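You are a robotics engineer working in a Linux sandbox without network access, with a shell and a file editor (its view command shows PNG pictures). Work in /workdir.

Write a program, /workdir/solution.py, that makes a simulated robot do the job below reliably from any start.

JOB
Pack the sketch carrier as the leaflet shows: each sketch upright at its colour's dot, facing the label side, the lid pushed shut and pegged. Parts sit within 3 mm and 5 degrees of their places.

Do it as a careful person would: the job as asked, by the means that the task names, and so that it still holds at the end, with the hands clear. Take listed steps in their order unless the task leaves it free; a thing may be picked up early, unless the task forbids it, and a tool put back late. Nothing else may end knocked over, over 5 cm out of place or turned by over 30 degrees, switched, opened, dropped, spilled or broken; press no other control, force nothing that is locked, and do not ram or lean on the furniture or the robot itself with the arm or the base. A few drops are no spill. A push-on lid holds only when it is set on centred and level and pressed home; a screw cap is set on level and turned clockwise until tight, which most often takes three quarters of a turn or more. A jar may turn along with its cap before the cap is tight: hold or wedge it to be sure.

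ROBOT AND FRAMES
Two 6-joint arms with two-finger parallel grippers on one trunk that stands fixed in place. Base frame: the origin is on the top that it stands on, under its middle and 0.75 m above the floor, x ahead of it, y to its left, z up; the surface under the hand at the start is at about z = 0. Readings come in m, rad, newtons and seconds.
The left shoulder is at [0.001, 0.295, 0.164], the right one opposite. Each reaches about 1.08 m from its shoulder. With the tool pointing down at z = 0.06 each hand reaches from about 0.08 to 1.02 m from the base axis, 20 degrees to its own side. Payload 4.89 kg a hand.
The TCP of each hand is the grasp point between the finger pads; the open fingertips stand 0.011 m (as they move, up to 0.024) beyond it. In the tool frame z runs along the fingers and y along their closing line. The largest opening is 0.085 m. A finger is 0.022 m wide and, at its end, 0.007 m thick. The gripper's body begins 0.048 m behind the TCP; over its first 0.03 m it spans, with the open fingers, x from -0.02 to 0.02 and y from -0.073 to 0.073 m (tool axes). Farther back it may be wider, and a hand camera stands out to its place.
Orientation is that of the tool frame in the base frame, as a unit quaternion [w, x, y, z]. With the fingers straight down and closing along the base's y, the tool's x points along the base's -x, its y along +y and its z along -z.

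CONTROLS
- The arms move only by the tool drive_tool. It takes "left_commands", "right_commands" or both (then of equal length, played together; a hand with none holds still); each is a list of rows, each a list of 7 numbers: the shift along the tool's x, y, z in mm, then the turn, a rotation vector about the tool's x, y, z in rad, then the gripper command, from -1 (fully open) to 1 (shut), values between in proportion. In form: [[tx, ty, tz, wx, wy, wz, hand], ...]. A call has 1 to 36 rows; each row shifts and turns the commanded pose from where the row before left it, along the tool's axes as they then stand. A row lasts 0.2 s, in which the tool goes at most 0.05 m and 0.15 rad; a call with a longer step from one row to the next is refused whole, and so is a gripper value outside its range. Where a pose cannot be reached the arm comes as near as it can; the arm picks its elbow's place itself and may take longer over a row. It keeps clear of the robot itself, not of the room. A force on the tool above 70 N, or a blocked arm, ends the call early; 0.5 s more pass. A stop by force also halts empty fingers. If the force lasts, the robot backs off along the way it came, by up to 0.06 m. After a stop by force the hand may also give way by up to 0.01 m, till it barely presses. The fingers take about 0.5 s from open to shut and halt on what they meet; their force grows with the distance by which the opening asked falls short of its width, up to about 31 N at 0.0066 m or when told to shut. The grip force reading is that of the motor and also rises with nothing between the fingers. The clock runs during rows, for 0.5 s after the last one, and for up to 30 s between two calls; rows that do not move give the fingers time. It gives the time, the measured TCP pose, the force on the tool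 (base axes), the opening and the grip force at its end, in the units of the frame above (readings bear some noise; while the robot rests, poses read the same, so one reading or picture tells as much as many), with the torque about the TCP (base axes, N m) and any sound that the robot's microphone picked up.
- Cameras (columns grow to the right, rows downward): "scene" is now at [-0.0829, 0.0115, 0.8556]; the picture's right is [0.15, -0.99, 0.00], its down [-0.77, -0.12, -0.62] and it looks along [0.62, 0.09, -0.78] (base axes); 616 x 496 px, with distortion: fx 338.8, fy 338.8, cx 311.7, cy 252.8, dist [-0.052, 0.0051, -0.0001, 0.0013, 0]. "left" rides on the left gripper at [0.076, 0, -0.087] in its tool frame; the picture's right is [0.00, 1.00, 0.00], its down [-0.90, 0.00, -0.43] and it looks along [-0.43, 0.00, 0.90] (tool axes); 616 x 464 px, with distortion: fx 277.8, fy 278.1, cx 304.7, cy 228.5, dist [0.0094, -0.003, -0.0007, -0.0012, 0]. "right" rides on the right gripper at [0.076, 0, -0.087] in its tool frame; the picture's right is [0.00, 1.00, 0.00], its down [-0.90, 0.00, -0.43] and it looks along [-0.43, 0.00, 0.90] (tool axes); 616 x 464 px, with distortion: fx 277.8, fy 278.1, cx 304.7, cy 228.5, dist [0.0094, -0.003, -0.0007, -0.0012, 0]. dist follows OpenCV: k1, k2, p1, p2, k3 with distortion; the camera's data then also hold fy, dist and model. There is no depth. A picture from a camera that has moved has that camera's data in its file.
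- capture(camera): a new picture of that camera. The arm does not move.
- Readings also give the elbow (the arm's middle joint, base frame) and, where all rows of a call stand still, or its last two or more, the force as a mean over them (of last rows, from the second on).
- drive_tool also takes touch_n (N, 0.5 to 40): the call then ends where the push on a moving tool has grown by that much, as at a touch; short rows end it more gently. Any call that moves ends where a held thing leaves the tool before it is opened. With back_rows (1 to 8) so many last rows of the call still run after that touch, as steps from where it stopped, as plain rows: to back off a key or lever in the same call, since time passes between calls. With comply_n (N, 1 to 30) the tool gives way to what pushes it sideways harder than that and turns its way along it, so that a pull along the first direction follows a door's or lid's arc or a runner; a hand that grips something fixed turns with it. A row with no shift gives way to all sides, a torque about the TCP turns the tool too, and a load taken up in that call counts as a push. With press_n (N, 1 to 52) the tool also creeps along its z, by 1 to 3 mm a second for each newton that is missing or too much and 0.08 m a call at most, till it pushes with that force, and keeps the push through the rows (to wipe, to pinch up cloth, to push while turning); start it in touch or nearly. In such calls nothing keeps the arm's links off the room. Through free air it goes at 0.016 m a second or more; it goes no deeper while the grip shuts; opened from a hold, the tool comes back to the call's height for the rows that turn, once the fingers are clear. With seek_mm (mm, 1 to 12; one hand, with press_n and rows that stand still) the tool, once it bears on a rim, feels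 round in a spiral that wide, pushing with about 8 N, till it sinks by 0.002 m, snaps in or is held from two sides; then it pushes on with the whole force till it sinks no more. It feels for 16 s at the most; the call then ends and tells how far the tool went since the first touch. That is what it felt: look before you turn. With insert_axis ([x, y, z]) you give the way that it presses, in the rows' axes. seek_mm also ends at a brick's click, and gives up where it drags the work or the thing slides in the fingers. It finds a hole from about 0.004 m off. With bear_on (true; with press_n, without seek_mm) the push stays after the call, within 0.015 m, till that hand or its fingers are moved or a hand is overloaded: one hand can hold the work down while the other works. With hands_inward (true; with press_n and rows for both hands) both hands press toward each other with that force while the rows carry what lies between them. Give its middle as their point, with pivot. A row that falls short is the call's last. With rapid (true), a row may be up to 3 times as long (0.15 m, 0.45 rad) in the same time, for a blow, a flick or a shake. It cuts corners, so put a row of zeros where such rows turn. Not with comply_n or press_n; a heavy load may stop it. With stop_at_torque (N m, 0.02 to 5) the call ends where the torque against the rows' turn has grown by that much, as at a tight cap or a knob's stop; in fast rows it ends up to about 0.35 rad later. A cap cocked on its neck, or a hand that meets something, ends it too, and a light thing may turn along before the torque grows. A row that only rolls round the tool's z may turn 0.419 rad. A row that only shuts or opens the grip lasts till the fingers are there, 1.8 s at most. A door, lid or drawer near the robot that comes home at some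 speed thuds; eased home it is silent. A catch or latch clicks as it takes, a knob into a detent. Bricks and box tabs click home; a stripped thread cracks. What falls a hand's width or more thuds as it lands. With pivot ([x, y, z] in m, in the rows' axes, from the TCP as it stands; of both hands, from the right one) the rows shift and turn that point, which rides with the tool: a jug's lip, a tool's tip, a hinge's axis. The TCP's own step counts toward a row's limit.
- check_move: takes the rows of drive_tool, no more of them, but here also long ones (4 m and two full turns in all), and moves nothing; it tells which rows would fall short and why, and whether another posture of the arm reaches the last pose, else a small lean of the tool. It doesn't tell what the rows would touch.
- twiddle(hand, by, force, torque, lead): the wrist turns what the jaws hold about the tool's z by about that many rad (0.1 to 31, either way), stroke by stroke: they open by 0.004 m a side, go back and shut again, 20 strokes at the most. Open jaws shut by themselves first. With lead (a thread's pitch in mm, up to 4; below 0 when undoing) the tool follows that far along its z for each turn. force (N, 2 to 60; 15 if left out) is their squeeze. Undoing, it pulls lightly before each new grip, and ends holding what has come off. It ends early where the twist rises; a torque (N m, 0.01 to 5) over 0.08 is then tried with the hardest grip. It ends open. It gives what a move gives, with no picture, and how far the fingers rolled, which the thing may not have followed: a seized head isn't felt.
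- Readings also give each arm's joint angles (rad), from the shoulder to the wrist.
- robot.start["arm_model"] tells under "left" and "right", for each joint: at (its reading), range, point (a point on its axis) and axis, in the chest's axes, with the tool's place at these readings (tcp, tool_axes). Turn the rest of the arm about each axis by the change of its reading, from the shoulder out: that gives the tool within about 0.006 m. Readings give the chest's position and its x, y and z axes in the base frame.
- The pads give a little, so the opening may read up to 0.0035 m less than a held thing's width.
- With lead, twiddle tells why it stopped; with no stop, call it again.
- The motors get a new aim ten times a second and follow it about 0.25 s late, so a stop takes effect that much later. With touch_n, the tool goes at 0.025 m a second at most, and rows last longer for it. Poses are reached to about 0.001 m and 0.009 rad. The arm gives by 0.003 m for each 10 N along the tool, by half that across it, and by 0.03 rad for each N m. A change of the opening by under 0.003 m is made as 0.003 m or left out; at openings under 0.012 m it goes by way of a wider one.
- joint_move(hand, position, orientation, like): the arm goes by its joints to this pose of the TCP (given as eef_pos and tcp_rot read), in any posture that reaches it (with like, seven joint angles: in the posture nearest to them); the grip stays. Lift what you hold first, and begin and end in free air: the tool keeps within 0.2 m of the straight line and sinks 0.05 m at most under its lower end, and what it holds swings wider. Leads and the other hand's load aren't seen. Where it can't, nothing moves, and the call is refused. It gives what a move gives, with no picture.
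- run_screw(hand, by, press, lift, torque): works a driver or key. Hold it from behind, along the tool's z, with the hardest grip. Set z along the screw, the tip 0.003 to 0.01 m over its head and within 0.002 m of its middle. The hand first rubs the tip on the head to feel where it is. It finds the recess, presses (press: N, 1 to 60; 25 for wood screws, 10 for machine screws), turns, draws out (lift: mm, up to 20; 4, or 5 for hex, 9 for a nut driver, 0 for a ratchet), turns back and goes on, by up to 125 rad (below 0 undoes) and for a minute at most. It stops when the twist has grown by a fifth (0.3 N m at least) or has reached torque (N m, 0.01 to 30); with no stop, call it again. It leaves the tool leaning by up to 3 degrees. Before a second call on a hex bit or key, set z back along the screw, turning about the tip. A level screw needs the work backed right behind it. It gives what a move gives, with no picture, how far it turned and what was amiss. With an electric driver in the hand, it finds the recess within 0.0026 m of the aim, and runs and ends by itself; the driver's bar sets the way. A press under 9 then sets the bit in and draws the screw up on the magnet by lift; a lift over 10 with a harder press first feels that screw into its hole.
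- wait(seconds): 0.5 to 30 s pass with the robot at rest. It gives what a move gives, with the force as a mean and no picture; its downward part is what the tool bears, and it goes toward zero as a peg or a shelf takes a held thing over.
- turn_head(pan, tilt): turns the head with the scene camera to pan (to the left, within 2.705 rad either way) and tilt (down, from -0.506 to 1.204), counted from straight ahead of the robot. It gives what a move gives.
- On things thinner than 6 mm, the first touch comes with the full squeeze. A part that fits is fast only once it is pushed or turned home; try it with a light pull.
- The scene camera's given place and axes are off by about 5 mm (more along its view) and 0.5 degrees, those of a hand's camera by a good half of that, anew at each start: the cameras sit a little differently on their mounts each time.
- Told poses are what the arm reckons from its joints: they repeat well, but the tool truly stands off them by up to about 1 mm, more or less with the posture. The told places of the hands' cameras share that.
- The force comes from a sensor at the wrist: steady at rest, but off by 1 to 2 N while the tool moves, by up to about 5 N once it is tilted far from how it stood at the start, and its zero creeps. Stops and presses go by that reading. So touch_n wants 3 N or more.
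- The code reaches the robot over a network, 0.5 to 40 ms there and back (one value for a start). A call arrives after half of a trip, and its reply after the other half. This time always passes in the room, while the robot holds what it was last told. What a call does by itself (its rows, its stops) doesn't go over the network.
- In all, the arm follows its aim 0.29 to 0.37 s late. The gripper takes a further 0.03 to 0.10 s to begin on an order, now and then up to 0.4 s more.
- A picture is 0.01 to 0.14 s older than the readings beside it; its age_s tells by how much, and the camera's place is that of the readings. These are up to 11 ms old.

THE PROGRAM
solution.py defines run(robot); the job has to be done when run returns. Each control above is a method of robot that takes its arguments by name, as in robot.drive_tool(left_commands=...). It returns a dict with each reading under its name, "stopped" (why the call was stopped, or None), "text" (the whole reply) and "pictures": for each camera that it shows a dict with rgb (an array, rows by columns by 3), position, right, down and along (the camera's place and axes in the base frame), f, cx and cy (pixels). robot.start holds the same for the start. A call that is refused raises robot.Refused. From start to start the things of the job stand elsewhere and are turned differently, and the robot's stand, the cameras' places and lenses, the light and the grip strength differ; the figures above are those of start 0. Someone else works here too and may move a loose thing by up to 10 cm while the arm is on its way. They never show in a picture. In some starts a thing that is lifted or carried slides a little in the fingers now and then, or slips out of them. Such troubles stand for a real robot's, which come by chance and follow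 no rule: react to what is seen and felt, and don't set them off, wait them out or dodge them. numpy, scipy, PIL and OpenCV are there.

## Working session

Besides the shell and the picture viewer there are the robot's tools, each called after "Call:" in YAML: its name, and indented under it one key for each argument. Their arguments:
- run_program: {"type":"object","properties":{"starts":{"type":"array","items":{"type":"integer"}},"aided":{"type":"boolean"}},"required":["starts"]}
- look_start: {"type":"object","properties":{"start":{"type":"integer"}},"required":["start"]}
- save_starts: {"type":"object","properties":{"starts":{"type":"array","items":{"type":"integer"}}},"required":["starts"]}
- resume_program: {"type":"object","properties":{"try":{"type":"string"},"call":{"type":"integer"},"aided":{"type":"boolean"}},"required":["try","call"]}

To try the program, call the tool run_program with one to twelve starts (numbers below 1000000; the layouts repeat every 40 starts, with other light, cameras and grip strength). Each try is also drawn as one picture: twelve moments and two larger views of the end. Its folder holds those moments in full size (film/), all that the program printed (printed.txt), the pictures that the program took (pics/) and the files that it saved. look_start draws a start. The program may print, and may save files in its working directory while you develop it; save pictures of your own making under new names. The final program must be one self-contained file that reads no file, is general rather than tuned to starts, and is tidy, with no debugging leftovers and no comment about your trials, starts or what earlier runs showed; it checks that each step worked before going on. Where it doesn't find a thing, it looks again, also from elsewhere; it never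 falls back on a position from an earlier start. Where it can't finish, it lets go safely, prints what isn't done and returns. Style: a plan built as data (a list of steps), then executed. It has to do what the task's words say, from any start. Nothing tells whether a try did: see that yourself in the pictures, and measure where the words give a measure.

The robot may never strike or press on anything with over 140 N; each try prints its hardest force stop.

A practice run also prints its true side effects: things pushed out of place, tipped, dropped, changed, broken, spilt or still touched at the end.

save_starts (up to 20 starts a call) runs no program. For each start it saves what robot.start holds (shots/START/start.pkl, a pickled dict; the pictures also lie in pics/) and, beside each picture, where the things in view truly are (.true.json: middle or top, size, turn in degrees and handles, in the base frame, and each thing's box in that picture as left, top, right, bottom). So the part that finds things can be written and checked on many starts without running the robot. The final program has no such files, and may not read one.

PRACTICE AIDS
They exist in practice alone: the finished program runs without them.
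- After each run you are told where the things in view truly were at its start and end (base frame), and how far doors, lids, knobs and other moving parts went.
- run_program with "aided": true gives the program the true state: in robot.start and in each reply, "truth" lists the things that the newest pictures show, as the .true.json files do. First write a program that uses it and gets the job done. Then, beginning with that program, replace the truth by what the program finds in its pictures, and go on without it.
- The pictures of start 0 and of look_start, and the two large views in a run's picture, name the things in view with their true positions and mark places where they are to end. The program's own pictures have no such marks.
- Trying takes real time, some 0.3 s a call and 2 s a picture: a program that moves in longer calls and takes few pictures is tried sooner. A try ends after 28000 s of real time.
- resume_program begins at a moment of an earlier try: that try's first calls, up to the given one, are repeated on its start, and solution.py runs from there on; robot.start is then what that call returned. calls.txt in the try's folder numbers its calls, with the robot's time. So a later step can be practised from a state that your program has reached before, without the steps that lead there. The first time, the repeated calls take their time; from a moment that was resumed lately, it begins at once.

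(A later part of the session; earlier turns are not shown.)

```bash
cd /workdir; cat src/g_arm.py src/h_hand.py src/i_job.py
```

```text
# ---------------------------------------------------------------- the arms

class Trouble(Exception):
    """A step has gone wrong; another go at it may put that right."""


class Dropped(Trouble):
    """What a hand held has left it."""


def pointing(yaw, tilt=0.0):
    """Fingers down with the camera looking toward yaw, and the wrist leaning that way by tilt."""
    return about("z", yaw) @ about("y", tilt) @ FINGERS_DOWN


def ways(start, goal, step):
    """The rows' poses for a straight move: turning the short way round, then the long way."""
    turn = turn_of(start.axes.T @ goal.axes)
    angle, shift = np.linalg.norm(turn), goal.origin - start.origin
    for share in [1] if angle < 0.3 else [1, 1 - 2 * np.pi / angle]:
        count = max(1, int(np.ceil(max(np.linalg.norm(shift) / step, abs(share) * angle / min(0.13, 6 * step)))))
        yield [Pose(start.origin + shift * part, start.axes @ turned(turn * share * part)) for part in np.arange(1, count + 1) / count]


class Arm:
    """An arm's kinematics, to tell beforehand whether it can follow a way."""

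    def __init__(self, reply, side):
        model = reply["arm_model"][side]
        chest = Pose(reply["chest position"], np.array(reply["chest axes"]).T)
        self.used = np.array([low < high for low, high in model["range"]])
        self.rest = np.array(model["at"])[self.used]
        self.limits = np.array(model["range"])[self.used]
        self.points = chest.point(model["point"])[self.used]
        self.axes = unit(np.array(model["axis"])[self.used] @ chest.axes.T)
        self.tool = chest * Pose(model["tcp"], Rotation.from_matrix(np.array(model["tool_axes"]).T).as_matrix())

    def posture(self, joints):
        """The tool's pose, and a point on and the direction of each joint's axis."""
        carried, points, axes = Pose(np.zeros(3)), [], []
        for point, axis, turn in zip(self.points, self.axes, turned(self.axes * (joints - self.rest)[:, None])):
            points.append(carried.point(point))
            axes.append(carried.axes @ axis)
            carried = carried * Pose(point - turn @ point, turn)
        return carried * self.tool, np.array(points), np.array(axes)

    def solve(self, pose, joints):
        """The joint angles for a pose near the given ones, or None."""
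        for _ in range(10):
            tool, points, axes = self.posture(joints)
            miss = np.r_[pose.origin - tool.origin, turn_of(pose.axes @ tool.axes.T)]
            if np.abs(miss).max() < 0.001:
                within = (joints > self.limits[:, 0] + 0.04) & (joints < self.limits[:, 1] - 0.04)
                return joints if within.all() else None
            slopes = np.c_[np.cross(axes, tool.origin - points), axes].T
            joints = joints + slopes.T @ np.linalg.solve(slopes @ slopes.T + 1e-5 * np.eye(6), miss)
        return None

    def route(self, start, joints, goals, step):
        """The poses, row by row, from start through the goals, each turn taken the way round that the wrist allows."""
        path = []
        for goal in goals:
            for leg in ways(path[-1] if path else start, goal, step):
                end = joints
                for pose in leg:
                    end = None if end is None else self.solve(pose, end)
                if end is not None:
                    break
            else:
                return None
            path, joints = path + leg, end
        return path


class Hand:
    """Moves one hand and reads its sensors."""

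    TRAVEL_Z = 0.24

    def __init__(self, robot, side):
        self.robot, self.side, self.reply = robot, side, robot.start
        self.arm = Arm(robot.start, side)
        self.rest = Pose([0.36, 0.34 if side == "left" else -0.34, 0.38], pointing(-90))
        self.mount = np.zeros(7)
        self.aim = self.pose
        self.camera = self.pose.inverse() * View(robot.start["pictures"][side]).told
        self.opening = 0.085
        self.picked_at = None

    def read(self, name):
        return np.array(self.reply[f"{self.side}_{name}"])

    @property
    def pose(self):
        return Pose(self.read("eef_pos"), Rotation.from_quat(np.roll(self.read("tcp_rot"), -1)).as_matrix()).raised(self.mount[6])

    @property
    def gap(self):
        return float(self.read("finger_gap"))

    def remount(self, mount):
        self.aim, self.mount = self.aim.raised(mount[6] - self.mount[6]), mount

    def route(self, goals, step=0.045):
        return self.arm.route(self.aim, self.read("joint angles")[self.arm.used], goals, step)

    def move(self, *goals, step=0.045, opening=None, still=0, touch=None):
        """Goes straight through the goals, step by step; tells whether a touch of that many newtons ended it."""
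        path = self.route(goals, step)
        if path is None:
            raise Trouble(f"the {self.side} hand cannot reach there")
        self.opening = self.opening if opening is None else opening
        poses = [self.aim, *path]
        poses += poses[-1:] * still
        steps = [a.inverse() * b for a, b in zip(poses, poses[1:])]
        rows = [[*(1000 * row.origin), *turn_of(row.axes), 1 - 2 * self.opening / 0.085] for row in steps]
        guard = {} if touch is None else {"touch_n": touch}
        for first in range(0, len(rows), 36):
            self.reply = self.robot.drive_tool(**{f"{self.side}_commands": np.array(rows[first:first + 36]).tolist()}, **guard)
            if self.reply["stopped"]:
                return self.stopped(self.reply["stopped"])
        return self.arrived(poses[-1], touch is None and sum(np.linalg.norm(row.origin) for row in steps) > 0.015)

    def stopped(self, reason):
        self.aim = self.pose
        if "left the tool" in reason:
            raise Dropped(f"it slipped out of the {self.side} hand")
        if "as much as was asked" not in reason:
            raise Trouble(reason)
        return True

    def arrived(self, goal, freely):
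        """Keeps track of the commanded pose, which the robot doesn't tell, and which free moves reveal."""
        miss = goal.inverse() * self.pose
        if np.linalg.norm(miss.origin) > 0.012 or np.linalg.norm(turn_of(miss.axes)) > 0.1:
            self.aim = self.pose
            raise Trouble(f"the {self.side} hand fell short")
        self.aim = goal.nudged(np.r_[0.5 * miss.origin, 0.3 * turn_of(miss.axes)]) if freely else goal
        return False

    def over(self, goal):
        """The corners of a way to the goal that passes above everything on the board."""
        height = max(self.aim.origin[2], goal.origin[2], self.TRAVEL_Z)
        corners = [self.aim.at_height(height), goal.at_height(height)]
        if np.linalg.norm((goal.origin - self.aim.origin)[:2]) < 0.02 and np.linalg.norm(turn_of(goal.axes.T @ self.aim.axes)) < 0.2:
            corners = []
        return [*corners, goal]

    def travel(self, goal, **options):
        self.move(*self.over(goal), **options)

    def park(self):
        if np.linalg.norm(self.aim.origin - self.rest.origin) > 0.01:
            self.travel(self.rest)

    def vantage(self, point, yaw, distance, tilt=0.0):
        """The pose from which the camera has the point in its middle."""
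        axes = pointing(yaw, tilt)
        return Pose(point - axes @ self.camera.point([0, 0, distance]), axes)

    def look(self):
        return View(self.robot.capture(camera=self.side)["pictures"][self.side], self.mount)

    def look_from(self, pose, **options):
        self.travel(pose, still=2, **options)
        return self.look()

    def take(self, grasp, approach, width):
        """Goes to the grasp from approach, and shuts the fingers on a thing of that width."""
        self.move(approach)
        if self.move(grasp, step=0.005, touch=6) and np.linalg.norm(self.pose.origin - grasp.origin) > 0.004:
            self.move(approach, step=0.01)
            raise Trouble("the fingers met something on their way in")
        opening = self.opening
        self.move(opening=0.0, still=4)
        if abs(self.gap - width) > 0.0022:
            self.move(opening=opening, still=3)
            self.move(approach, step=0.01)
            raise Trouble("the fingers missed it")
        self.picked_at = self.aim
        self.move(self.aim.at_height(max(self.TRAVEL_Z, self.aim.origin[2] + 0.13)), step=0.025)

    def check_grip(self):
        if self.gap < 0.0008:
            raise Dropped(f"it slipped out of the {self.side} hand")

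    def release(self, opening, rise):
        """Opens only as far as asked, and draws the fingers straight up."""
        self.picked_at = None
        self.move(opening=opening, still=3)
        self.move(self.aim.raised(rise), step=0.01)

    def clear(self):
        """Sets down what the hand holds where it took it from, and goes to rest."""
        if self.picked_at is not None and self.gap > 0.0008:
            self.travel(self.picked_at.raised(0.035))
            self.move(self.picked_at.raised(-0.002), step=0.003, touch=4)
            self.release(self.gap + 0.02, 0.04)
        self.picked_at = None
        self.park()


# ---------------------------------------------------------------- the job

class Job:
    """The hands, and what is known of the things."""

    def __init__(self, robot):
        self.robot = robot
        self.left, self.right = Hand(robot, "left"), Hand(robot, "right")
        self.carrier = None
        self.overview = None
        self.begun = set()

    def use(self, hand):
        """Gets the other hand out of this one's way."""
        (self.right if hand is self.left else self.left).park()
        return hand

    def hand_for(self, point):
        return self.left if point[1] > self.carrier.origin[1] else self.right

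    def overviews(self):
        """Pictures of the whole work place, each from somewhere else."""
        for hand, x, y in [(self.left, 0.52, 0.05), (self.right, 0.62, -0.12), (self.left, 0.62, 0.25), (self.right, 0.46, -0.25)]:
            yield self.use(hand).look_from(Pose([x, y, 0.42], pointing(0)))

    def see_carrier(self, view, hidden=()):
        """Takes the carrier's pose from a picture; tells whether it showed."""
        dots = find_dots(view, self.carrier.point([0, DOT_Y, 0]), 0.09, hidden)
        dots = dots if len(dots) >= 3 else find_dots(view, self.carrier.origin, 0.26, hidden)
        carrier = fit_carrier(view, dots)
        self.carrier = carrier or self.carrier
        return carrier is not None

    def watch_carrier(self, hand, place, hidden=()):
        """Looks at the carrier from a place in its frame, again if it has moved, and from beside if need be."""
        for aside in [0, 0, 0.015, -0.015, 0.03]:
            before = self.carrier
            view = hand.look_from(before * place.shifted([aside, 0, abs(aside)]))
            if self.see_carrier(view, hidden) and np.linalg.norm(self.carrier.origin - before.origin) < 0.008:
                return view
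        raise Trouble("the carrier's dots don't show")

    def on_carrier(self, point):
        return np.abs(self.carrier.inverse().point(point)[:2]).max() < CARRIER_HALF + 0.005

    def first_go(self, name):
        first = name not in self.begun
        self.begun.add(name)
        return first


def find_carrier(job):
    for view in job.overviews():
        middle = view.onto(view.centre - [0, 60], RAIL_Z)[0]
        job.carrier = fit_carrier(view, find_dots(view, middle, 0.3))
        if job.carrier is not None:
            job.overview = view
            return
    raise Trouble("the carrier doesn't show")


def calibrate(job, side):
    """Finds out how a hand's camera sits, from the carrier's dots."""
    hand = job.use(getattr(job, side))
    hand.remount(np.zeros(7))
    job.watch_carrier(hand, Pose([0, 0.04, 0.3], pointing(-90)))
    sightings = []
    for z, yaw, tilt in [(0.3, -90, 0), (0.2, -90, -20), (0.2, -90, 25), (0.2, -90, 0), (0.2, 0, 0)]:
        hand.move(job.carrier * Pose([0, 0.04, z], pointing(yaw, tilt)), still=2)
        view = hand.look()
        dots = find_dots(view, job.carrier.point([0, DOT_Y, 0]), 0.09)
        sightings += [(view, dots)] * (len(dots) >= 3)
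    if len(sightings) < 4:
        raise Trouble("too few of the carrier's dots show")
    mount, carrier, miss = fit_mount(sightings, job.carrier)
    if miss > 0.8:
        raise Trouble("the pictures of the carrier don't agree")
    hand.remount(mount)
    job.carrier = carrier
```

```bash
cd /workdir; cat src/j_sketches.py src/k_lidpeg.py src/l_plan.py; cat dev/hook.py dev/build.py dev/common.py dev/show.py
```

```text
# ---------------------------------------------------------------- packing a sketch

SKETCH_GRIP = Pose([0, 0, SKETCH_HEIGHT / 2 + 0.005], pointing(-90))


def slot_of(name):
    """Where a sketch is to end, in the carrier's frame."""
    return Pose([COLOURS[name].slot, SLOT_Y, SEAT_Z + SKETCH_HEIGHT / 2])


def sketch_spots(job, name):
    """Rough poses where a sketch may be, from ever more pictures."""
    def pictures():
        for hand in (job.left, job.right):
            if hand.aim.origin[2] < 0.3 and not job.on_carrier(hand.aim.origin):
                hand.park()
        yield View(job.robot.capture(camera="scene")["pictures"]["scene"])
        job.left.park()
        job.right.park()
        yield View(job.robot.capture(camera="scene")["pictures"]["scene"])
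        yield from job.overviews()

    for view in pictures():
        spots = [(np.linalg.norm(spot.origin - job.carrier.origin), spot) for spot in spot_sketch(view, name)]
        yield from (spot for distance, spot in sorted(spots, key=lambda entry: entry[0]) if distance < 0.55)


def sketch_seen_from(hand, name, near, side):
    """The sketch's pose and how much detail its face has, seen from the robot's side (-1) or the far side (1)."""
    for aside in (0.075, 0.13):
        view = hand.look_from(Pose([near[0] + side * aside, near[1], 0.19], pointing(-90)), opening=0.04)
        sketch = find_sketch(view, name, near)
        if sketch is not None and abs(sketch.inverse().point(view.pose.origin)[0]) > 0.03:
            return sketch, face_detail(view, sketch)
    return None, 0.0


def locate_sketch(job, name):
    """The hand that is to take the sketch, and the sketch's pose."""
    for spot in itertools.islice(sketch_spots(job, name), 8):
        hand = job.use(job.hand_for(spot.origin))
        sketch, detail = sketch_seen_from(hand, name, spot.origin, -1)
        if sketch is None:
            continue
        painted = detail > PLAIN and detail > sketch_seen_from(hand, name, sketch.origin, 1)[1]
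        return hand, sketch if painted else sketch * flat_pose(0, 0, 180)
    raise Trouble("it doesn't show")


def take_sketch(job, name):
    hand, sketch = locate_sketch(job, name)
    if sketch.axes[2, 2] < 0.9:
        raise Trouble("it has fallen over")
    grasp = sketch * SKETCH_GRIP
    if abs(sketch.axes[2, 0]) < 0.07:
        pinch = grasp.point([0, 0, 0.015])
        grasp = Pose(pinch, about("z", sketch.yaw) @ about("x", np.degrees(np.arcsin(sketch.axes[2, 1])))) * Pose(0.015 * UP, SKETCH_GRIP.axes)
    hand.travel(grasp.nudged([0, 0, -0.06, 0, 0, 0]), opening=0.04)
    hand.take(grasp, grasp.nudged([0, 0, -0.025, 0, 0, 0]), SKETCH_THICKNESS)
    return hand


def lower_into_slot(hand, seat):
    """Takes the held sketch past the high wall, then the rail, then the ribs; tells whether it got down.

    seat is the hand's pose with the sketch home.
    """
    def bottom_at(z, toward_rail=0.0):
        return seat.shifted(seat.axes[:, 0] * toward_rail).raised(z - SEAT_Z)

    hand.move(bottom_at(RIM_Z + 0.012, 0.003), step=0.015)
    if hand.move(bottom_at(RAIL_Z + 0.005, 0.003), step=0.003, touch=4):
        return False
    hand.move(bottom_at(RAIL_Z + 0.005), step=0.002, still=1)
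    if hand.move(bottom_at(0.096), step=0.002, touch=4):
        return False
    if not hand.move(bottom_at(SEAT_Z + 0.008), step=0.005, touch=7):
        hand.move(bottom_at(SEAT_Z - 0.004), step=0.002, touch=4)
    return hand.pose.origin[2] < seat.origin[2] + 0.014


def insert_sketch(job, hand, name):
    held = SKETCH_GRIP.inverse()
    hover = slot_of(name).shifted([0, -0.010, 0.128])
    for across, along in [(0, 0), (0, 0.001), (0, -0.001), (0.001, 0), (-0.001, 0), (0, 0.002), (0, -0.002)]:
        view = job.watch_carrier(hand, hover * held.inverse())
        hand.check_grip()
        held = hand.pose.inverse() * held_sketch(view, hand.pose * held)[0]
        if lower_into_slot(hand, job.carrier * slot_of(name).shifted([across, along, 0]) * held.inverse()):
            return hand.release(0.007, 0.04)
        hand.move(hand.aim.at_height(Hand.TRAVEL_Z), step=0.015)
    raise Trouble("it doesn't go into its slot")


def sketch_is_packed(job, hand, name):
    view = job.watch_carrier(hand, Pose([COLOURS[name].slot, 0, 0.21], pointing(-90)))
    return edge_shows(view, job.carrier * slot_of(name))


def pack_sketch(job, name):
    if not job.first_go(name) and sketch_is_packed(job, job.use(job.left), name):
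        return
    hand = take_sketch(job, name)
    insert_sketch(job, hand, name)
    hand.move(hand.aim.raised(0.02), opening=0.04)
    if not sketch_is_packed(job, hand, name):
        raise Trouble("it isn't in its slot")


# ---------------------------------------------------------------- shutting the lid

LID_GRIP_HEIGHT = 0.005
BACKSTOP = Pose([0, -0.094, 0.085], pointing(-90, 45))


def lid_grips():
    return [Pose(UP * LID_GRIP_HEIGHT, pointing(yaw)) for yaw in (0, 180)]


def lid_at(front, lift=0.0):
    """The lid in line with its groove and its front edge at that y, in the carrier's frame."""
    return Pose([0, front - LID_FRONT, LID_SHUT.origin[2] + lift])


def lid_spots(job):
    for view in itertools.chain([job.overview], job.overviews()):
        lid = find_lid(view)
        if lid is not None:
            yield lid


def locate_lid(job, hand):
    """The lid's pose and the grip for it; the hand ends right above that grip."""
    for lid in lid_spots(job):
        job.use(hand)
        for _ in range(4):
            grips = [grip for grip in lid_grips()
                     if hand.route([*hand.over((lid * grip).raised(0.09)), lid * grip, job.carrier * lid_at(DOT_Y, 0.1) * grip])]
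            if not grips:
                break
            before, lid = lid, find_lid(hand.look_from((lid * grips[0]).raised(0.09), opening=0.04))
            if lid is None:
                break
            if np.linalg.norm(lid.origin - before.origin) < 0.008 and abs(wrapped(lid.yaw - before.yaw)) < 10:
                return lid, grips[0]
    raise Trouble("it doesn't show")


def brace_carrier(job, hand):
    """Sets open fingers behind the carrier, which would slide away from a push."""
    hand.travel(job.carrier * BACKSTOP.shifted([0, -0.02, 0]), opening=0.085)
    hand.move(job.carrier * BACKSTOP, step=0.003, touch=4)


def unbrace_carrier(job, hand):
    hand.move(job.carrier * BACKSTOP.shifted([0, -0.03, 0.01]), step=0.015)
    hand.park()


def enter_groove(job, hand, grip):
    """Feels for the rail with the lid's front edge and slides it a little way in; gives the height found, or None."""
    def tool_at(front, lift):
        return job.carrier * lid_at(front, lift) * grip

    hand.move(tool_at(DOT_Y, 0.014), step=0.02)
    if not hand.move(tool_at(DOT_Y, -0.006), step=0.0015, touch=3):
        return None
    found = hand.pose.origin[2] - tool_at(DOT_Y, 0).origin[2]
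    for lift in found + np.array([0.0, 0.0007, -0.0007, 0.0014]):
        hand.move(tool_at(DOT_Y, lift), step=0.003, still=1)
        if not hand.move(tool_at(0.04, lift), step=0.003, touch=8):
            return lift
    return None


def lid_offset(job, hand):
    """How far the lid in the groove is from shut, or None if it is not in the groove."""
    for yaw in (-90, 0):
        view = job.watch_carrier(hand, Pose([0, 0.02, 0.22], pointing(yaw)))
        lid = find_lid_in_groove(view, job.carrier)
        if lid is not None:
            return job.carrier.inverse().point(lid.origin)[1] - LID_SHUT.origin[1]
    return None


def shut_lid(job):
    hand, helper = job.left, job.right
    lid, grip = locate_lid(job, hand)
    hand.take(lid * grip, (lid * grip).raised(0.025), 2 * HANDLE_HALF[1])
    hand.travel(job.carrier * lid_at(0.095, 0.035) * grip)
    brace_carrier(job, helper)
    for _ in range(3):
        job.watch_carrier(hand, lid_at(0.095, 0.035) * grip)
        hand.check_grip()
        lift = enter_groove(job, hand, grip)
        if lift is not None:
            break
        hand.move(job.carrier * lid_at(0.095, 0.02) * grip, step=0.005)
    else:
        raise Trouble("it doesn't go into its groove")
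    shut = job.carrier * LID_SHUT.raised(lift) * grip
    if not hand.move(shut.shifted(job.carrier.axes[:, 1] * 0.008), step=0.005, touch=14):
        hand.move(shut.shifted(job.carrier.axes[:, 1] * -0.012), step=0.002, touch=12)
    hand.release(0.04, 0.03)
    unbrace_carrier(job, helper)
    offset = lid_offset(job, hand)
    if offset is None or offset > 0.002:
        raise Trouble("it isn't shut")


# ---------------------------------------------------------------- pegging the lid

PEG_DEPTH = 0.0175
GRIPPER_SHAPE = np.array([[x, y, z] for low, high, half_width, z in [
    (-0.011, 0.011, 0.024, 0.022), (-0.016, 0.016, 0.04, -0.01), (-0.02, 0.02, 0.06, -0.035), (-0.02, 0.02, 0.07, -0.05),
    (-0.04, 0.04, 0.07, -0.08), (-0.055, 0.095, 0.03, -0.08), (-0.055, 0.095, 0.04, -0.115), (-0.055, 0.055, 0.05, -0.16)]
    for x in np.linspace(low, high, 5) for y in np.linspace(-half_width, half_width, 5)])


def clearance(job, tool):
    """How far the gripper would be from the carrier."""
    points = job.carrier.inverse().point(tool.point(GRIPPER_SHAPE))
    return np.c_[np.abs(points[:, :2]) - CARRIER_HALF, points[:, 2] - RIM_Z - 0.004].max(1).min()


def peg_views(job, hand):
    """Pictures of ever more of the space round the carrier."""
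    for x, y, yaw, distance in [(0.13, -0.09, 90, 0.33), (0.13, -0.05, -90, 0.33), (0.13, 0.12, -90, 0.36),
                                (-0.1, -0.1, 0, 0.4), (-0.1, 0.15, -45, 0.4), (0.1, -0.25, 90, 0.36)]:
        point = job.carrier.origin + [x, y, BOARD_Z]
        pose = hand.vantage(point, yaw, distance)
        if hand.route(hand.over(pose)):
            yield hand.look_from(pose, opening=0.03), point


def peg_grasps(job, hand, peg):
    """Grasps on a standing peg, the best first."""
    grasps = []
    for tilt, yaw in itertools.product((0, 12, -12, 24), range(-135, 181, 45)):
        grasp = Pose(peg.origin, pointing(job.carrier.yaw + yaw, tilt)).nudged([0, 0, -PEG_DEPTH, 0, 0, 0])
        grasps.append((min(clearance(job, grasp), 0.012) - 0.0002 * abs(tilt) - 0.000005 * abs(wrapped(yaw - 90)), grasp))
    for _, grasp in sorted(grasps, key=lambda entry: -entry[0]):
        if clearance(job, grasp) > 0.002 and hand.route([*hand.over(grasp.raised(0.1)), grasp]):
            yield grasp


def locate_peg(job, hand):
    """The peg's pose and a grasp on it; the hand ends above that grasp."""
    for view, point in peg_views(job, hand):
        peg = find_peg(view, point, 0.18, BOARD_Z, job.on_carrier)
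        for _ in range(4):
            grasp = None if peg is None else next(peg_grasps(job, hand, peg), None)
            if grasp is None:
                break
            before, eye = peg, view.pose.origin
            view = hand.look_from(grasp.raised(0.1), opening=0.03)
            peg = find_peg(view, peg.origin, 0.14, before.origin[2] - PEG_STANDING_HEIGHT, job.on_carrier)
            if peg is not None and np.linalg.norm(peg.origin - before.origin) < 0.012:
                other = hand.look_from(hand.vantage(peg.origin, heading(grasp.axes[:, 0] * -1), 0.24, 25 if grasp.axes[2, 2] < -0.99 else -5))
                again = find_peg(other, peg.origin, 0.03, before.origin[2] - PEG_STANDING_HEIGHT, job.on_carrier)
                if again is not None:
                    place = crossing(view.pose.origin, peg.origin, other.pose.origin, again.origin)
                    return peg.shifted(place - peg.origin), grasp.shifted(place - before.origin)
    raise Trouble("it doesn't show")


def insert_peg(job, hand, held):
    """Lowers the peg till it goes into the hole."""
    home = PEG_HOME * flat_pose(0, 0, 90 - heading(-held.inverse().axes[:, 0])) * held.inverse()
    job.watch_carrier(hand, home.shifted([0, -0.03, 0.055]))
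    ring_of_tries = [radius * np.array([np.cos(angle), np.sin(angle), 0]) for radius, count in [(0, 1), (0.0015, 6), (0.003, 12)]
                     for angle in np.linspace(0, 2 * np.pi, count, endpoint=False)]
    for offset in ring_of_tries:
        hand.check_grip()
        goal = job.carrier * home.shifted(offset)
        hand.move(goal.raised(0.028), step=0.015, still=1)
        hand.move(goal.raised(-0.003), step=0.002, touch=4)
        if hand.pose.origin[2] < goal.origin[2] + 0.0105:
            return hand.release(0.03, 0.03)
        hand.move(goal.raised(0.028), step=0.01)
    raise Trouble("it doesn't go into its hole")


def peg_is_home(job, hand):
    view = job.watch_carrier(hand, Pose([0, 0.035, 0.21], pointing(90)))
    home = (job.carrier * PEG_HOME).origin
    peg = find_peg(view, home, 0.02, home[2] - PEG_STANDING_HEIGHT)
    return peg is not None and np.linalg.norm(peg.origin - home) < 0.002


def peg_lid(job):
    hand = job.use(job.right)
    if not job.first_go("peg") and peg_is_home(job, hand):
        return
    peg, grasp = locate_peg(job, hand)
    hand.travel(grasp.raised(0.1))
    hand.take(grasp, grasp.raised(0.025), 2 * PEG_RADIUS)
    insert_peg(job, hand, grasp.inverse() * peg)
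    if not peg_is_home(job, hand):
        raise Trouble("it isn't in its hole")


# ---------------------------------------------------------------- the plan

def clear_hands(job):
    for hand in sorted((job.left, job.right), key=lambda hand: hand.picked_at is not None):
        hand.clear()


Step = namedtuple("Step", "what action arguments")
PLAN = [
    Step("find the carrier", find_carrier, ()),
    *(Step(f"calibrate the {side} camera", calibrate, (side,)) for side in ("left", "right")),
    *(Step(f"pack the {name} sketch", pack_sketch, (name,)) for name in COLOURS),
    Step("slide the lid shut", shut_lid, ()),
    Step("peg the lid", peg_lid, ()),
    Step("take the hands away", clear_hands, ()),
]
GOES = 4


def carry_out(job, step):
    """Tries a step till it works; after a go that didn't, the hands are emptied and taken away."""
    for _ in range(GOES):
        try:
            step.action(job, *step.arguments)
            return True
        except (Trouble, job.robot.Refused) as trouble:
            print(f"{step.what}: {trouble}")
        with contextlib.suppress(Trouble, job.robot.Refused):
            clear_hands(job)
    return False


def run(robot):
    job = Job(robot)
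    for number, step in enumerate(PLAN):
        if not carry_out(job, step):
            print("Not done: " + "; ".join(left.what for left in PLAN[number:]))
            return
    print("The carrier is packed, shut and pegged.")


# ======== dev hook
import pickle, sys, traceback
np.set_printoptions(suppress=True, precision=1, linewidth=250)
_LOG = open("log.txt", "w")
_N = [0]; _T = {}
def _log(*a): print(*a, file=_LOG, flush=True)
def _short(n): return n.replace(' sea sketch','').replace('sketch carrier ','').replace('sketch ','').replace('sliding ','').replace('locking ','')
def _who():
    names = [f.name for f in traceback.extract_stack()[:-2]]
    return "/".join([n for n in names[names.index("carry_out") + 1:] if n not in ("travel", "look_from", "_move", "<genexpr>")][-3:]) if "carry_out" in names else ""
def _pp(p): return f"{p.origin*1000} y{p.yaw:.1f} t{np.degrees(np.arcsin(p.axes[2,0])):.1f},{np.degrees(np.arcsin(p.axes[2,1])):.1f}" if p is not None else None
_old_move = Hand.move
def _move(self, *goals, **k):
    try:
        return _old_move(self, *goals, **k)
    finally:
        r = self.reply; g = goals[-1] if goals else self.aim
        st = (r["stopped"] or "")
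        st = "TOUCH" if "as much as was asked" in st else st[:90]
        _log(f"{r['clock']:6.1f} {self.side[0]} {_who()} {g.origin*1000} e{(self.pose.origin-g.origin)*1000} r{np.degrees(turn_of(self.pose.axes@g.axes.T))} F{self.read('ft_force')} gap{self.gap*1000:.1f} {st} {r.get('heard') or ''}")
Hand.move = _move
class _Spy:
    def __init__(self, robot): self.r = robot; self.start = robot.start; self.Refused = robot.Refused; self.job = None
    def __getattr__(self, n): return getattr(self.r, n)
    def capture(self, camera):
        r = self.r.capture(camera=camera); p = dict(r["pictures"][camera]); _N[0] += 1
        p["rgb"] = np.array(p["rgb"]); p["truth"] = r.get("truth")
        if camera != "scene":
            h = getattr(self.job, camera); p["mount"] = h.mount; p["tcp"] = (h.pose.origin, h.pose.axes)
        pickle.dump(p, open(f"p{_N[0]:03d}.pkl", "wb"))
        now = {_short(t["name"]): t for t in p["truth"] or []}
        changed = [f"{n} {np.array(t['centre'])*1000} y{t.get('yaw')} t{t.get('tilt')}" for n, t in now.items() if n in list(COLOURS) + ["lid", "peg", "carrier", "leaflet"] and (n not in _T or (_T[n]["centre"], _T[n].get("yaw"), _T[n].get("tilt")) != (t["centre"], t.get("yaw"), t.get("tilt")))]
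        _T.update(now)
        _log(f"   PIC {_N[0]} {camera} {_who()} TRUTH", "; ".join(changed))
        return r
def _wrap(name, show):
    old = globals()[name]
    def new(*a, **k):
        r = old(*a, **k); _log("     ", name, show(r, *a)); return r
    globals()[name] = new
_wrap("fit_carrier", lambda r, v, d: f"{len(d)} {_pp(r)}")
_wrap("find_sketch", lambda r, *a: _pp(r))
_wrap("face_detail", lambda r, *a: round(float(r), 3))
_wrap("held_sketch", lambda r, v, e: f"{_pp(r[0])} d{(r[0].origin-e.origin)*1000} {r[1]}")
_wrap("find_lid", lambda r, *a: _pp(r))
_wrap("find_lid_in_groove", lambda r, v, c: r and _pp(c.inverse() * r))
_wrap("find_peg", lambda r, *a: _pp(r))
_wrap("crossing", lambda r, *a: r * 1000)
_wrap("edge_shows", lambda r, *a: r)
_wrap("spot_sketch", lambda r, v, n: n + " " + " | ".join(_pp(p) for p in r))
_wrap("fit_mount", lambda r, *a: f"{r[0]*1000} {_pp(r[1])} {r[2]:.2f}")
_old_init = Job.__init__
def _init(self, robot): _old_init(self, robot); robot.job = self
Job.__init__ = _init
_old_carry = carry_out
def carry_out(job, step):
    _log("=====", step.what); return _old_carry(job, step)
_old_run = run
def run(robot):
    _old_run(_Spy(robot))
import sys,glob
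s=''.join(open(f).read() for f in sorted(glob.glob('/workdir/src/[a-z]_*.py')))
for extra in sys.argv[1:]: s+=open(f'/workdir/dev/{extra}.py').read()
compile(s,'solution.py','exec')
open('/workdir/solution.py','w').write(s); print(len(s.splitlines()),'lines')
import sys,pickle,time,glob,json,os
exec(''.join(open(f).read() for f in sorted(glob.glob('/workdir/src/[a-g]_*.py'))))
np.set_printoptions(suppress=True,precision=2,linewidth=220)
MOUNTS=pickle.load(open('/workdir/dev/mounts.pkl','rb'))
RUNS=['011_start1','011_start2','011_start3','011_start6','011_start8','011_start10','011_start12','011_start21']
def tdict(l): return {t['name'].replace(' sea sketch','').replace('sketch carrier ','').replace('sketch ','').replace('sliding ','').replace('locking ',''):t for t in l or []}
def truth(s):
    T={}
    for f in glob.glob(f'/workdir/shots/{s}/pics/*.true.json'):
        d=json.load(open(f)); d=d if isinstance(d,list) else d.get('things',d.get('truth'))
        T.update(tdict(d))
    return T
def shot(s,cam): return View(pickle.load(open(f'/workdir/shots/{s}/start.pkl','rb'))['pictures'][cam])
def pic(r,n,h=None):
    p=pickle.load(open(f'/workdir/runs/{r}/{n}.pkl','rb'))
    v=View(p,MOUNTS[r,h]) if h else View(p); v.p=p
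    return v,tdict(p['truth'])
def mont(ims,cols,f='/workdir/dev/m.png',scale=1):
    ims=[np.clip(i,0,255).astype(np.uint8) for i in ims]; ims=[i if i.ndim==3 else np.dstack([i]*3) for i in ims]
    H=max(i.shape[0] for i in ims); W=max(i.shape[1] for i in ims)
    ims=[np.pad(i,((0,H-i.shape[0]),(0,W-i.shape[1]),(0,0))) for i in ims]
    ims+=[np.zeros_like(ims[0])]*(-len(ims)%cols)
    im=np.vstack([np.hstack(ims[i:i+cols]) for i in range(0,len(ims),cols)])
    cv2.imwrite(f,cv2.resize(im,None,fx=scale,fy=scale,interpolation=cv2.INTER_CUBIC if scale>1 else cv2.INTER_AREA)[:,:,::-1])
def rp(run,n):
    p=pickle.load(open(f'/workdir/runs/{run}/p{n:03d}.pkl','rb'))
    v=View(p,p['mount']) if 'mount' in p else View(p); v.p=p
    return v,tdict(p['truth'])
def logpics(run,pat):
    import re
    return [int(l.split()[1]) for l in open(f'/workdir/runs/{run}/log.txt') if l.startswith('   PIC') and re.search(pat,l.split('TRUTH')[0])]
from common import *
# show.py cols scale run:n,n,n run:n ...
ims=[]
for a in sys.argv[3:]:
    r,ns=a.split(':')
    for n in ns.split(','):
        im=np.clip(rp(r,int(n))[0].rgb,0,255).astype(np.uint8).copy(); cv2.putText(im,f'{r} {n}',(5,18),0,0.6,(255,0,0),2); ims.append(im)
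mont(ims,int(sys.argv[1]),scale=float(sys.argv[2]))
```

```bash
cd /workdir; ls runs | tail -30; ls runs/012_start0 | head -80; cat runs/012_start0/printed.txt; grep -n "PIC\|find_sketch\|spot_sketch" runs/012_start3/log.txt | cut -c1-260 | head -80
```

```text
002_start1
004_start0
005_start0
006_start0
007_start0
008_start0
009_start0
010_start0
011_start1
011_start10
011_start12
011_start2
011_start21
011_start3
011_start6
011_start8
012_start0
012_start3
012_start5
013_start0
calls.txt
film
film.png
log.txt
p001.pkl
p002.pkl
p003.pkl
p004.pkl
p005.pkl
p006.pkl
p007.pkl
p008.pkl
p009.pkl
p010.pkl
p011.pkl
p012.pkl
p013.pkl
p014.pkl
p015.pkl
p016.pkl
p017.pkl
p018.pkl
p019.pkl
p020.pkl
p021.pkl
p022.pkl
p023.pkl
p024.pkl
p025.pkl
p026.pkl
p027.pkl
p028.pkl
p029.pkl
p030.pkl
p031.pkl
p032.pkl
p033.pkl
p034.pkl
p035.pkl
p036.pkl
p037.pkl
p038.pkl
p039.pkl
p040.pkl
p041.pkl
p042.pkl
p043.pkl
p044.pkl
p045.pkl
p046.pkl
p047.pkl
p048.pkl
p049.pkl
p050.pkl
p051.pkl
p052.pkl
p053.pkl
p054.pkl
p055.pkl
p056.pkl
p057.pkl
p058.pkl
p059.pkl
p060.pkl
p061.pkl
p062.pkl
pics
printed.txt
solution.py
slide the lid shut: it isn't shut
slide the lid shut: it doesn't show
slide the lid shut: it doesn't show
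slide the lid shut: it doesn't show
Not done: slide the lid shut; peg the lid; take the hands away
4:   PIC 1 left find_carrier/overviews/look TRUTH pink [ 561. -220.   56.] y90.0 t2; yellow [451. 355.  56.] y90.0 t2; blue [ 451. -220.   56.] y90.0 t2; green [561. 355.  56.] y90.0 t2; orange [ 671. -220.   56.] y90.0 t2; purple [671. 355.  56.] y90.0 t2; li
8:   PIC 2 left calibrate/watch_carrier/look TRUTH 
11:   PIC 3 left carry_out/calibrate/look TRUTH 
13:   PIC 4 left carry_out/calibrate/look TRUTH 
15:   PIC 5 left carry_out/calibrate/look TRUTH 
17:   PIC 6 left carry_out/calibrate/look TRUTH 
19:   PIC 7 left carry_out/calibrate/look TRUTH 
24:   PIC 8 right calibrate/watch_carrier/look TRUTH 
27:   PIC 9 right carry_out/calibrate/look TRUTH 
29:   PIC 10 right carry_out/calibrate/look TRUTH 
31:   PIC 11 right carry_out/calibrate/look TRUTH 
33:   PIC 12 right carry_out/calibrate/look TRUTH 
35:   PIC 13 right carry_out/calibrate/look TRUTH 
38:   PIC 14 scene locate_sketch/sketch_spots/pictures TRUTH 
39:      spot_sketch pink [ 556.1 -201.3   56. ] y179.5 t0.0,0.0
41:   PIC 15 right locate_sketch/sketch_seen_from/look TRUTH 
42:      find_sketch [ 561.4 -219.6   56. ] y-179.7 t1.5,-0.0
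50:   PIC 16 right insert_sketch/watch_carrier/look TRUTH pink [564. -11. 190.] y90.0 t0
57:   PIC 17 right insert_sketch/watch_carrier/look TRUTH pink [565. -15. 184.] y90.0 t4
66:   PIC 18 right insert_sketch/watch_carrier/look TRUTH pink [565. -10. 190.] y90.0 t0
73:   PIC 19 right insert_sketch/watch_carrier/look TRUTH pink [565. -18. 183.] y91.0 t6
86:   PIC 20 right sketch_is_packed/watch_carrier/look TRUTH pink [568.  -1.  62.] y91.0 t0; carrier [518.   5.  65.] y91.0 t0
90:   PIC 21 scene locate_sketch/sketch_spots/pictures TRUTH 
91:      spot_sketch yellow [452.8 367.8  56. ] y178.8 t0.0,0.0
94:   PIC 22 left locate_sketch/sketch_seen_from/look TRUTH 
95:      find_sketch [451.8 354.3  56. ] y-179.7 t1.5,-0.0
103:   PIC 23 left insert_sketch/watch_carrier/look TRUTH yellow [548. -10. 190.] y91.0 t0
116:   PIC 24 left sketch_is_packed/watch_carrier/look TRUTH pink [569.  -1.  62.] y91.0 t0; yellow [549.   0.  62.] y91.0 t0; carrier [520.   5.  65.] y91.0 t0
120:   PIC 25 scene locate_sketch/sketch_spots/pictures TRUTH 
121:      spot_sketch blue [ 98.2 560.3  25. ] y156.6 t58.7,24.1 | [1009.   138.8   25. ] y169.8 t-14.8,63.2
125:   PIC 26 left sketch_is_packed/watch_carrier/look TRUTH 
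128:   PIC 27 scene locate_sketch/sketch_spots/pictures TRUTH 
129:      spot_sketch blue [ 92.1 567.2  25. ] y159.4 t54.4,25.9 | [973.2 144.6  25. ] y110.7 t78.3,0.9
133:   PIC 28 left sketch_is_packed/watch_carrier/look TRUTH 
136:   PIC 29 scene locate_sketch/sketch_spots/pictures TRUTH 
137:      spot_sketch blue [ 92.6 563.9  25. ] y161.1 t53.5,26.5 | [973.2 144.6  25. ] y121.0 t72.2,0.0
141:   PIC 30 left sketch_is_packed/watch_carrier/look TRUTH 
144:   PIC 31 scene locate_sketch/sketch_spots/pictures TRUTH 
145:      spot_sketch blue [ 92.5 564.7  25. ] y160.7 t52.3,27.6 | [931.3 166.3  56. ] y-130.9 t0.0,0.0
147:   PIC 32 left locate_sketch/sketch_seen_from/look TRUTH 
148:      find_sketch None
150:   PIC 33 left locate_sketch/sketch_seen_from/look TRUTH 
151:      find_sketch None
153:   PIC 34 scene locate_sketch/sketch_spots/pictures TRUTH 
154:      spot_sketch blue 
156:   PIC 35 left pictures/overviews/look TRUTH 
157:      spot_sketch blue 
160:   PIC 36 right pictures/overviews/look TRUTH 
161:      spot_sketch blue [ 451.1 -221.6   56. ] y1.0 t-0.0,0.0 | [1410.6 -932.    25. ] y57.6 t-3.9,33.9
163:   PIC 37 right locate_sketch/sketch_seen_from/look TRUTH 
164:      find_sketch [ 451.3 -219.1   56. ] y-179.7 t1.6,-0.0
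172:   PIC 38 right insert_sketch/watch_carrier/look TRUTH blue [530. -13. 189.] y91.0 t0
185:   PIC 39 right sketch_is_packed/watch_carrier/look TRUTH pink [572.  -1.  62.] y92.0 t0; yellow [552.   0.  62.] y92.0 t0; blue [533.  -1.  62.] y92.0 t0; carrier [522.   5.  65.] y92.0 t0
189:   PIC 40 scene locate_sketch/sketch_spots/pictures TRUTH 
190:      spot_sketch green [593.1 384.3  25. ] y-66.0 t65.5,24.5
193:   PIC 41 left locate_sketch/sketch_seen_from/look TRUTH 
194:      find_sketch [584.8 332.2 -51.2] y7.7 t27.3,-24.5
198:   PIC 42 left sketch_is_packed/watch_carrier/look TRUTH 
201:   PIC 43 scene locate_sketch/sketch_spots/pictures TRUTH 
202:      spot_sketch green [591.7 384.9  25. ] y-58.7 t66.0,23.8
204:   PIC 44 left locate_sketch/sketch_seen_from/look TRUTH 
205:      find_sketch [588.1 329.6 -58.8] y8.0 t28.4,-24.9
209:   PIC 45 left sketch_is_packed/watch_carrier/look TRUTH 
212:   PIC 46 scene locate_sketch/sketch_spots/pictures TRUTH 
213:      spot_sketch green [591.7 384.9  25. ] y-58.7 t66.0,23.8
215:   PIC 47 left locate_sketch/sketch_seen_from/look TRUTH 
216:      find_sketch [566.5 366.   44.9] y2.2 t20.4,62.7
220:   PIC 48 left sketch_is_packed/watch_carrier/look TRUTH 
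223:   PIC 49 scene locate_sketch/sketch_spots/pictures TRUTH 
224:      spot_sketch green [591.7 384.9  25. ] y-58.7 t66.0,23.8
226:   PIC 50 left locate_sketch/sketch_seen_from/look TRUTH 
227:      find_sketch [588.3 330.3 -58. ] y8.7 t29.5,-25.2
```

View /workdir/start0/pics/000_scene.png

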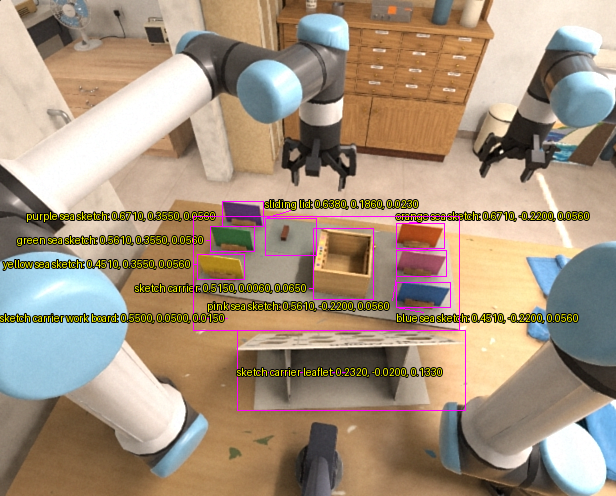

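```bash
cd /workdir/dev; python3 show.py 3 0.8 012_start3:40,41,47,15,22,37; grep -n "PIC 4[01] " ../runs/012_start3/log.txt; sed -n 42,88p ../runs/012_start3/log.txt | cut -c1-220
```

```text
189:   PIC 40 scene locate_sketch/sketch_spots/pictures TRUTH 
193:   PIC 41 left locate_sketch/sketch_seen_from/look TRUTH 
      find_sketch [ 561.4 -219.6   56. ] y-179.7 t1.5,-0.0
      face_detail 0.008
  47.4 r carry_out/pack_sketch/take_sketch [ 562.3 -219.6  166. ] e[-0.1 -0.3  0.4] r[-0.1  0.2 -0.2] F[-0.2  0.2  0.7] gap40.8  
  48.2 r pack_sketch/take_sketch/take [ 562.3 -219.6  131. ] e[-0.6  0.4 -1.1] r[-0.1  0.2 -0.2] F[-0.4  0.3 -0.6] gap40.8  
  49.8 r pack_sketch/take_sketch/take [ 562.3 -219.6  106. ] e[ 0.4  1.  -0.4] r[-0.1  0.2 -0.2] F[-0.3  0.3  0.8] gap40.8  
  51.4 r pack_sketch/take_sketch/take [ 562.3 -219.6  106. ] e[-0.2  0.8 -0.3] r[-0.1  0.6 -0.2] F[-2.5  0.3  1.2] gap3.1  
  53.2 r pack_sketch/take_sketch/take [ 562.3 -219.6  240. ] e[-0.1  0.2 -0.2] r[-0.1  0.2 -0.2] F[-0.2  0.  -0.8] gap2.9  
  55.6 r pack_sketch/insert_sketch/watch_carrier [565.   -9.4 240. ] e[-0.9 -0.1  0.4] r[ 0.1 -0.1 -0.1] F[ 0.   0.2 -0.3] gap2.9  
   PIC 16 right insert_sketch/watch_carrier/look TRUTH pink [564. -11. 190.] y90.0 t0
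      fit_carrier 6 [514.8   6.5   0. ] y0.3 t0.0,0.0
      held_sketch [564.2  -5.3 196.4] y0.2 t0.1,4.1 d[-0.   4.1  6. ] [ True  True  True]
  56.7 r pack_sketch/insert_sketch/lower_into_slot [564.8   2.2 220.9] e[ 0.1 -0.2  0.4] r[-0.1 -0.2  0. ] F[0.  0.2 0.4] gap2.9  
  58.6 r pack_sketch/insert_sketch/lower_into_slot [564.8   2.2 204.4] e[-0.5 -0.3  5.6] r[-0.1 -0.1  0. ] F[ 0.7 -0.2  0.1] gap2.9 TOUCH 
  59.8 r carry_out/pack_sketch/insert_sketch [564.3   1.9 240. ] e[ 0.2  0.3 -0. ] r[ 0.  -0.2  0. ] F[ 0.7  0.2 -0.7] gap2.9  
  61.0 r pack_sketch/insert_sketch/watch_carrier [564.8 -10.8 234.1] e[ 0.1 -0.  -0.4] r[ 0.4 -0.1  0.1] F[-0.1  1.   0.3] gap2.9  
   PIC 17 right insert_sketch/watch_carrier/look TRUTH pink [565. -15. 184.] y90.0 t4
      fit_carrier 6 [514.7   6.6   0. ] y0.2 t0.0,0.0
      held_sketch [565.  -15.  184.6] y0.4 t0.1,-4.1 d[ 0.  -5.5 -5.1] [ True  True  True]
  62.1 r pack_sketch/insert_sketch/lower_into_slot [564.7   5.  226.4] e[-0.2 -0.1  0.5] r[ 0.1 -0.   0.2] F[-0.8  0.1 -0.7] gap2.9  
  63.9 r pack_sketch/insert_sketch/lower_into_slot [564.7   5.  209.9] e[-0.2  0.3 -0.7] r[0.1 0.2 0.2] F[ 0.1  0.  -0.2] gap2.9  
  65.1 r pack_sketch/insert_sketch/lower_into_slot [564.7   2.  209.9] e[0.3 0.1 0.1] r[ 0.1 -0.   0.2] F[ 0.2 -0.3 -0.8] gap2.9  
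  66.7 r pack_sketch/insert_sketch/lower_into_slot [564.7   2.  190.4] e[ 0.5  0.2 13.4] r[ 0.1 -0.   0.2] F[-0.1  0.   0.3] gap2.9 TOUCH 
  67.9 r carry_out/pack_sketch/insert_sketch [565.2   2.2 240. ] e[-0.4 -0.2  0.7] r[0. 0. 0.] F[-0.3 -0.6 -1.4] gap2.9  
  69.1 r pack_sketch/insert_sketch/watch_carrier [564.8  -9.  239.4] e[0.1 0.4 0.3] r[ 0.1 -0.   0.2] F[-0.1 -0.6 -0.2] gap2.9  
   PIC 18 right insert_sketch/watch_carrier/look TRUTH pink [565. -10. 190.] y90.0 t0
      fit_carrier 6 [514.7   6.6   0. ] y0.3 t0.0,0.0
      held_sketch [564.9  -2.3 198.2] y0.4 t0.0,5.7 d[-0.   6.9  7.9] [ True  True  True]
  70.2 r pack_sketch/insert_sketch/lower_into_slot [564.8   0.2 218.6] e[-0.4  0.2  0.1] r[ 0.2 -0.2 -0.2] F[ 0.   0.2 -0.5] gap2.9  
  71.8 r pack_sketch/insert_sketch/lower_into_slot [564.8   0.2 202.1] e[-0.1  0.5  6.8] r[ 0.2 -0.2 -0.2] F[0.7 0.1 1.3] gap2.9 TOUCH 
  73.1 r carry_out/pack_sketch/insert_sketch [564.7   0.7 240. ] e[-0.1 -0.5 -0.4] r[ 0.1  0.6 -0. ] F[ 0.2 -0.1 -0.4] gap2.9  
  74.2 r pack_sketch/insert_sketch/watch_carrier [564.8 -11.8 231.9] e[ 0.2 -0.2  0.5] r[-0.3  0.3  0.3] F[-0.1  0.7  0. ] gap2.9  
   PIC 19 right insert_sketch/watch_carrier/look TRUTH pink [565. -18. 183.] y91.0 t6
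      fit_carrier 6 [514.8   6.8   0. ] y0.3 t0.0,0.0
      held_sketch [564.8 -17.6 183.4] y0.6 t-0.4,-6.0 d[ 0.  -7.6 -7.1] [ True  True  True]
  75.4 r pack_sketch/insert_sketch/lower_into_slot [565.8   4.  226.3] e[ 0.3 -0.5  0.7] r[-0.1 -0.   0.2] F[-0.9 -0.5 -0.7] gap2.9  
  77.2 r pack_sketch/insert_sketch/lower_into_slot [565.8   4.  209.8] e[ 0.5 -0.7 -0.4] r[-0.3 -0.   0.4] F[-0.2 -0.7  0.1] gap2.9  
  78.4 r pack_sketch/insert_sketch/lower_into_slot [565.8   1.  209.8] e[-0.  -0.1 -0.4] r[-0.3 -0.   0.4] F[-0.5 -0.6  0.3] gap2.9  
  81.0 r pack_sketch/insert_sketch/lower_into_slot [565.8   1.  190.3] e[-0.1 -0.1 -0.1] r[-0.2  0.2  0.2] F[-1.  -0.4  0.6] gap2.9  
  84.6 r pack_sketch/insert_sketch/lower_into_slot [565.8   1.  119.3] e[-0.1 -0.   0.7] r[-0.3 -0.   0.2] F[-0.5 -0.9  0.4] gap2.9  
  86.5 r pack_sketch/insert_sketch/lower_into_slot [565.8   1.  107.3] e[-0.2 -0.   4.5] r[-0.1 -0.   0.4] F[-0.1 -0.5  0.4] gap2.9 TOUCH 
  88.3 r pack_sketch/insert_sketch/release [565.6   1.  111.8] e[0.2 0.  0.1] r[0. 0. 0.] F[ 0.8 -0.5  0.4] gap6.0  
  89.7 r pack_sketch/insert_sketch/release [565.6   1.  151.8] e[0.  0.6 0. ] r[0. 0. 0.] F[-0.1 -0.4  0. ] gap6.0  
  91.1 r carry_out/pack_sketch [565.6   1.3 171.8] e[0.  0.1 0.1] r[0. 0. 0.] F[ 0.  -0.5 -0.3] gap40.1  
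  92.3 r pack_sketch/sketch_is_packed/watch_carrier [564.8   7.  210. ] e[ 0.   0.5 -0. ] r[ 0.3  0.  -0.2] F[-0.1 -0.2  0.4] gap40.1  
   PIC 20 right sketch_is_packed/watch_carrier/look TRUTH pink [568.  -1.  62.] y91.0 t0; carrier [518.   5.  65.] y91.0 t0
      fit_carrier 6 [517.2   5.7   0. ] y0.9 t0.0,0.0
      edge_shows True
```

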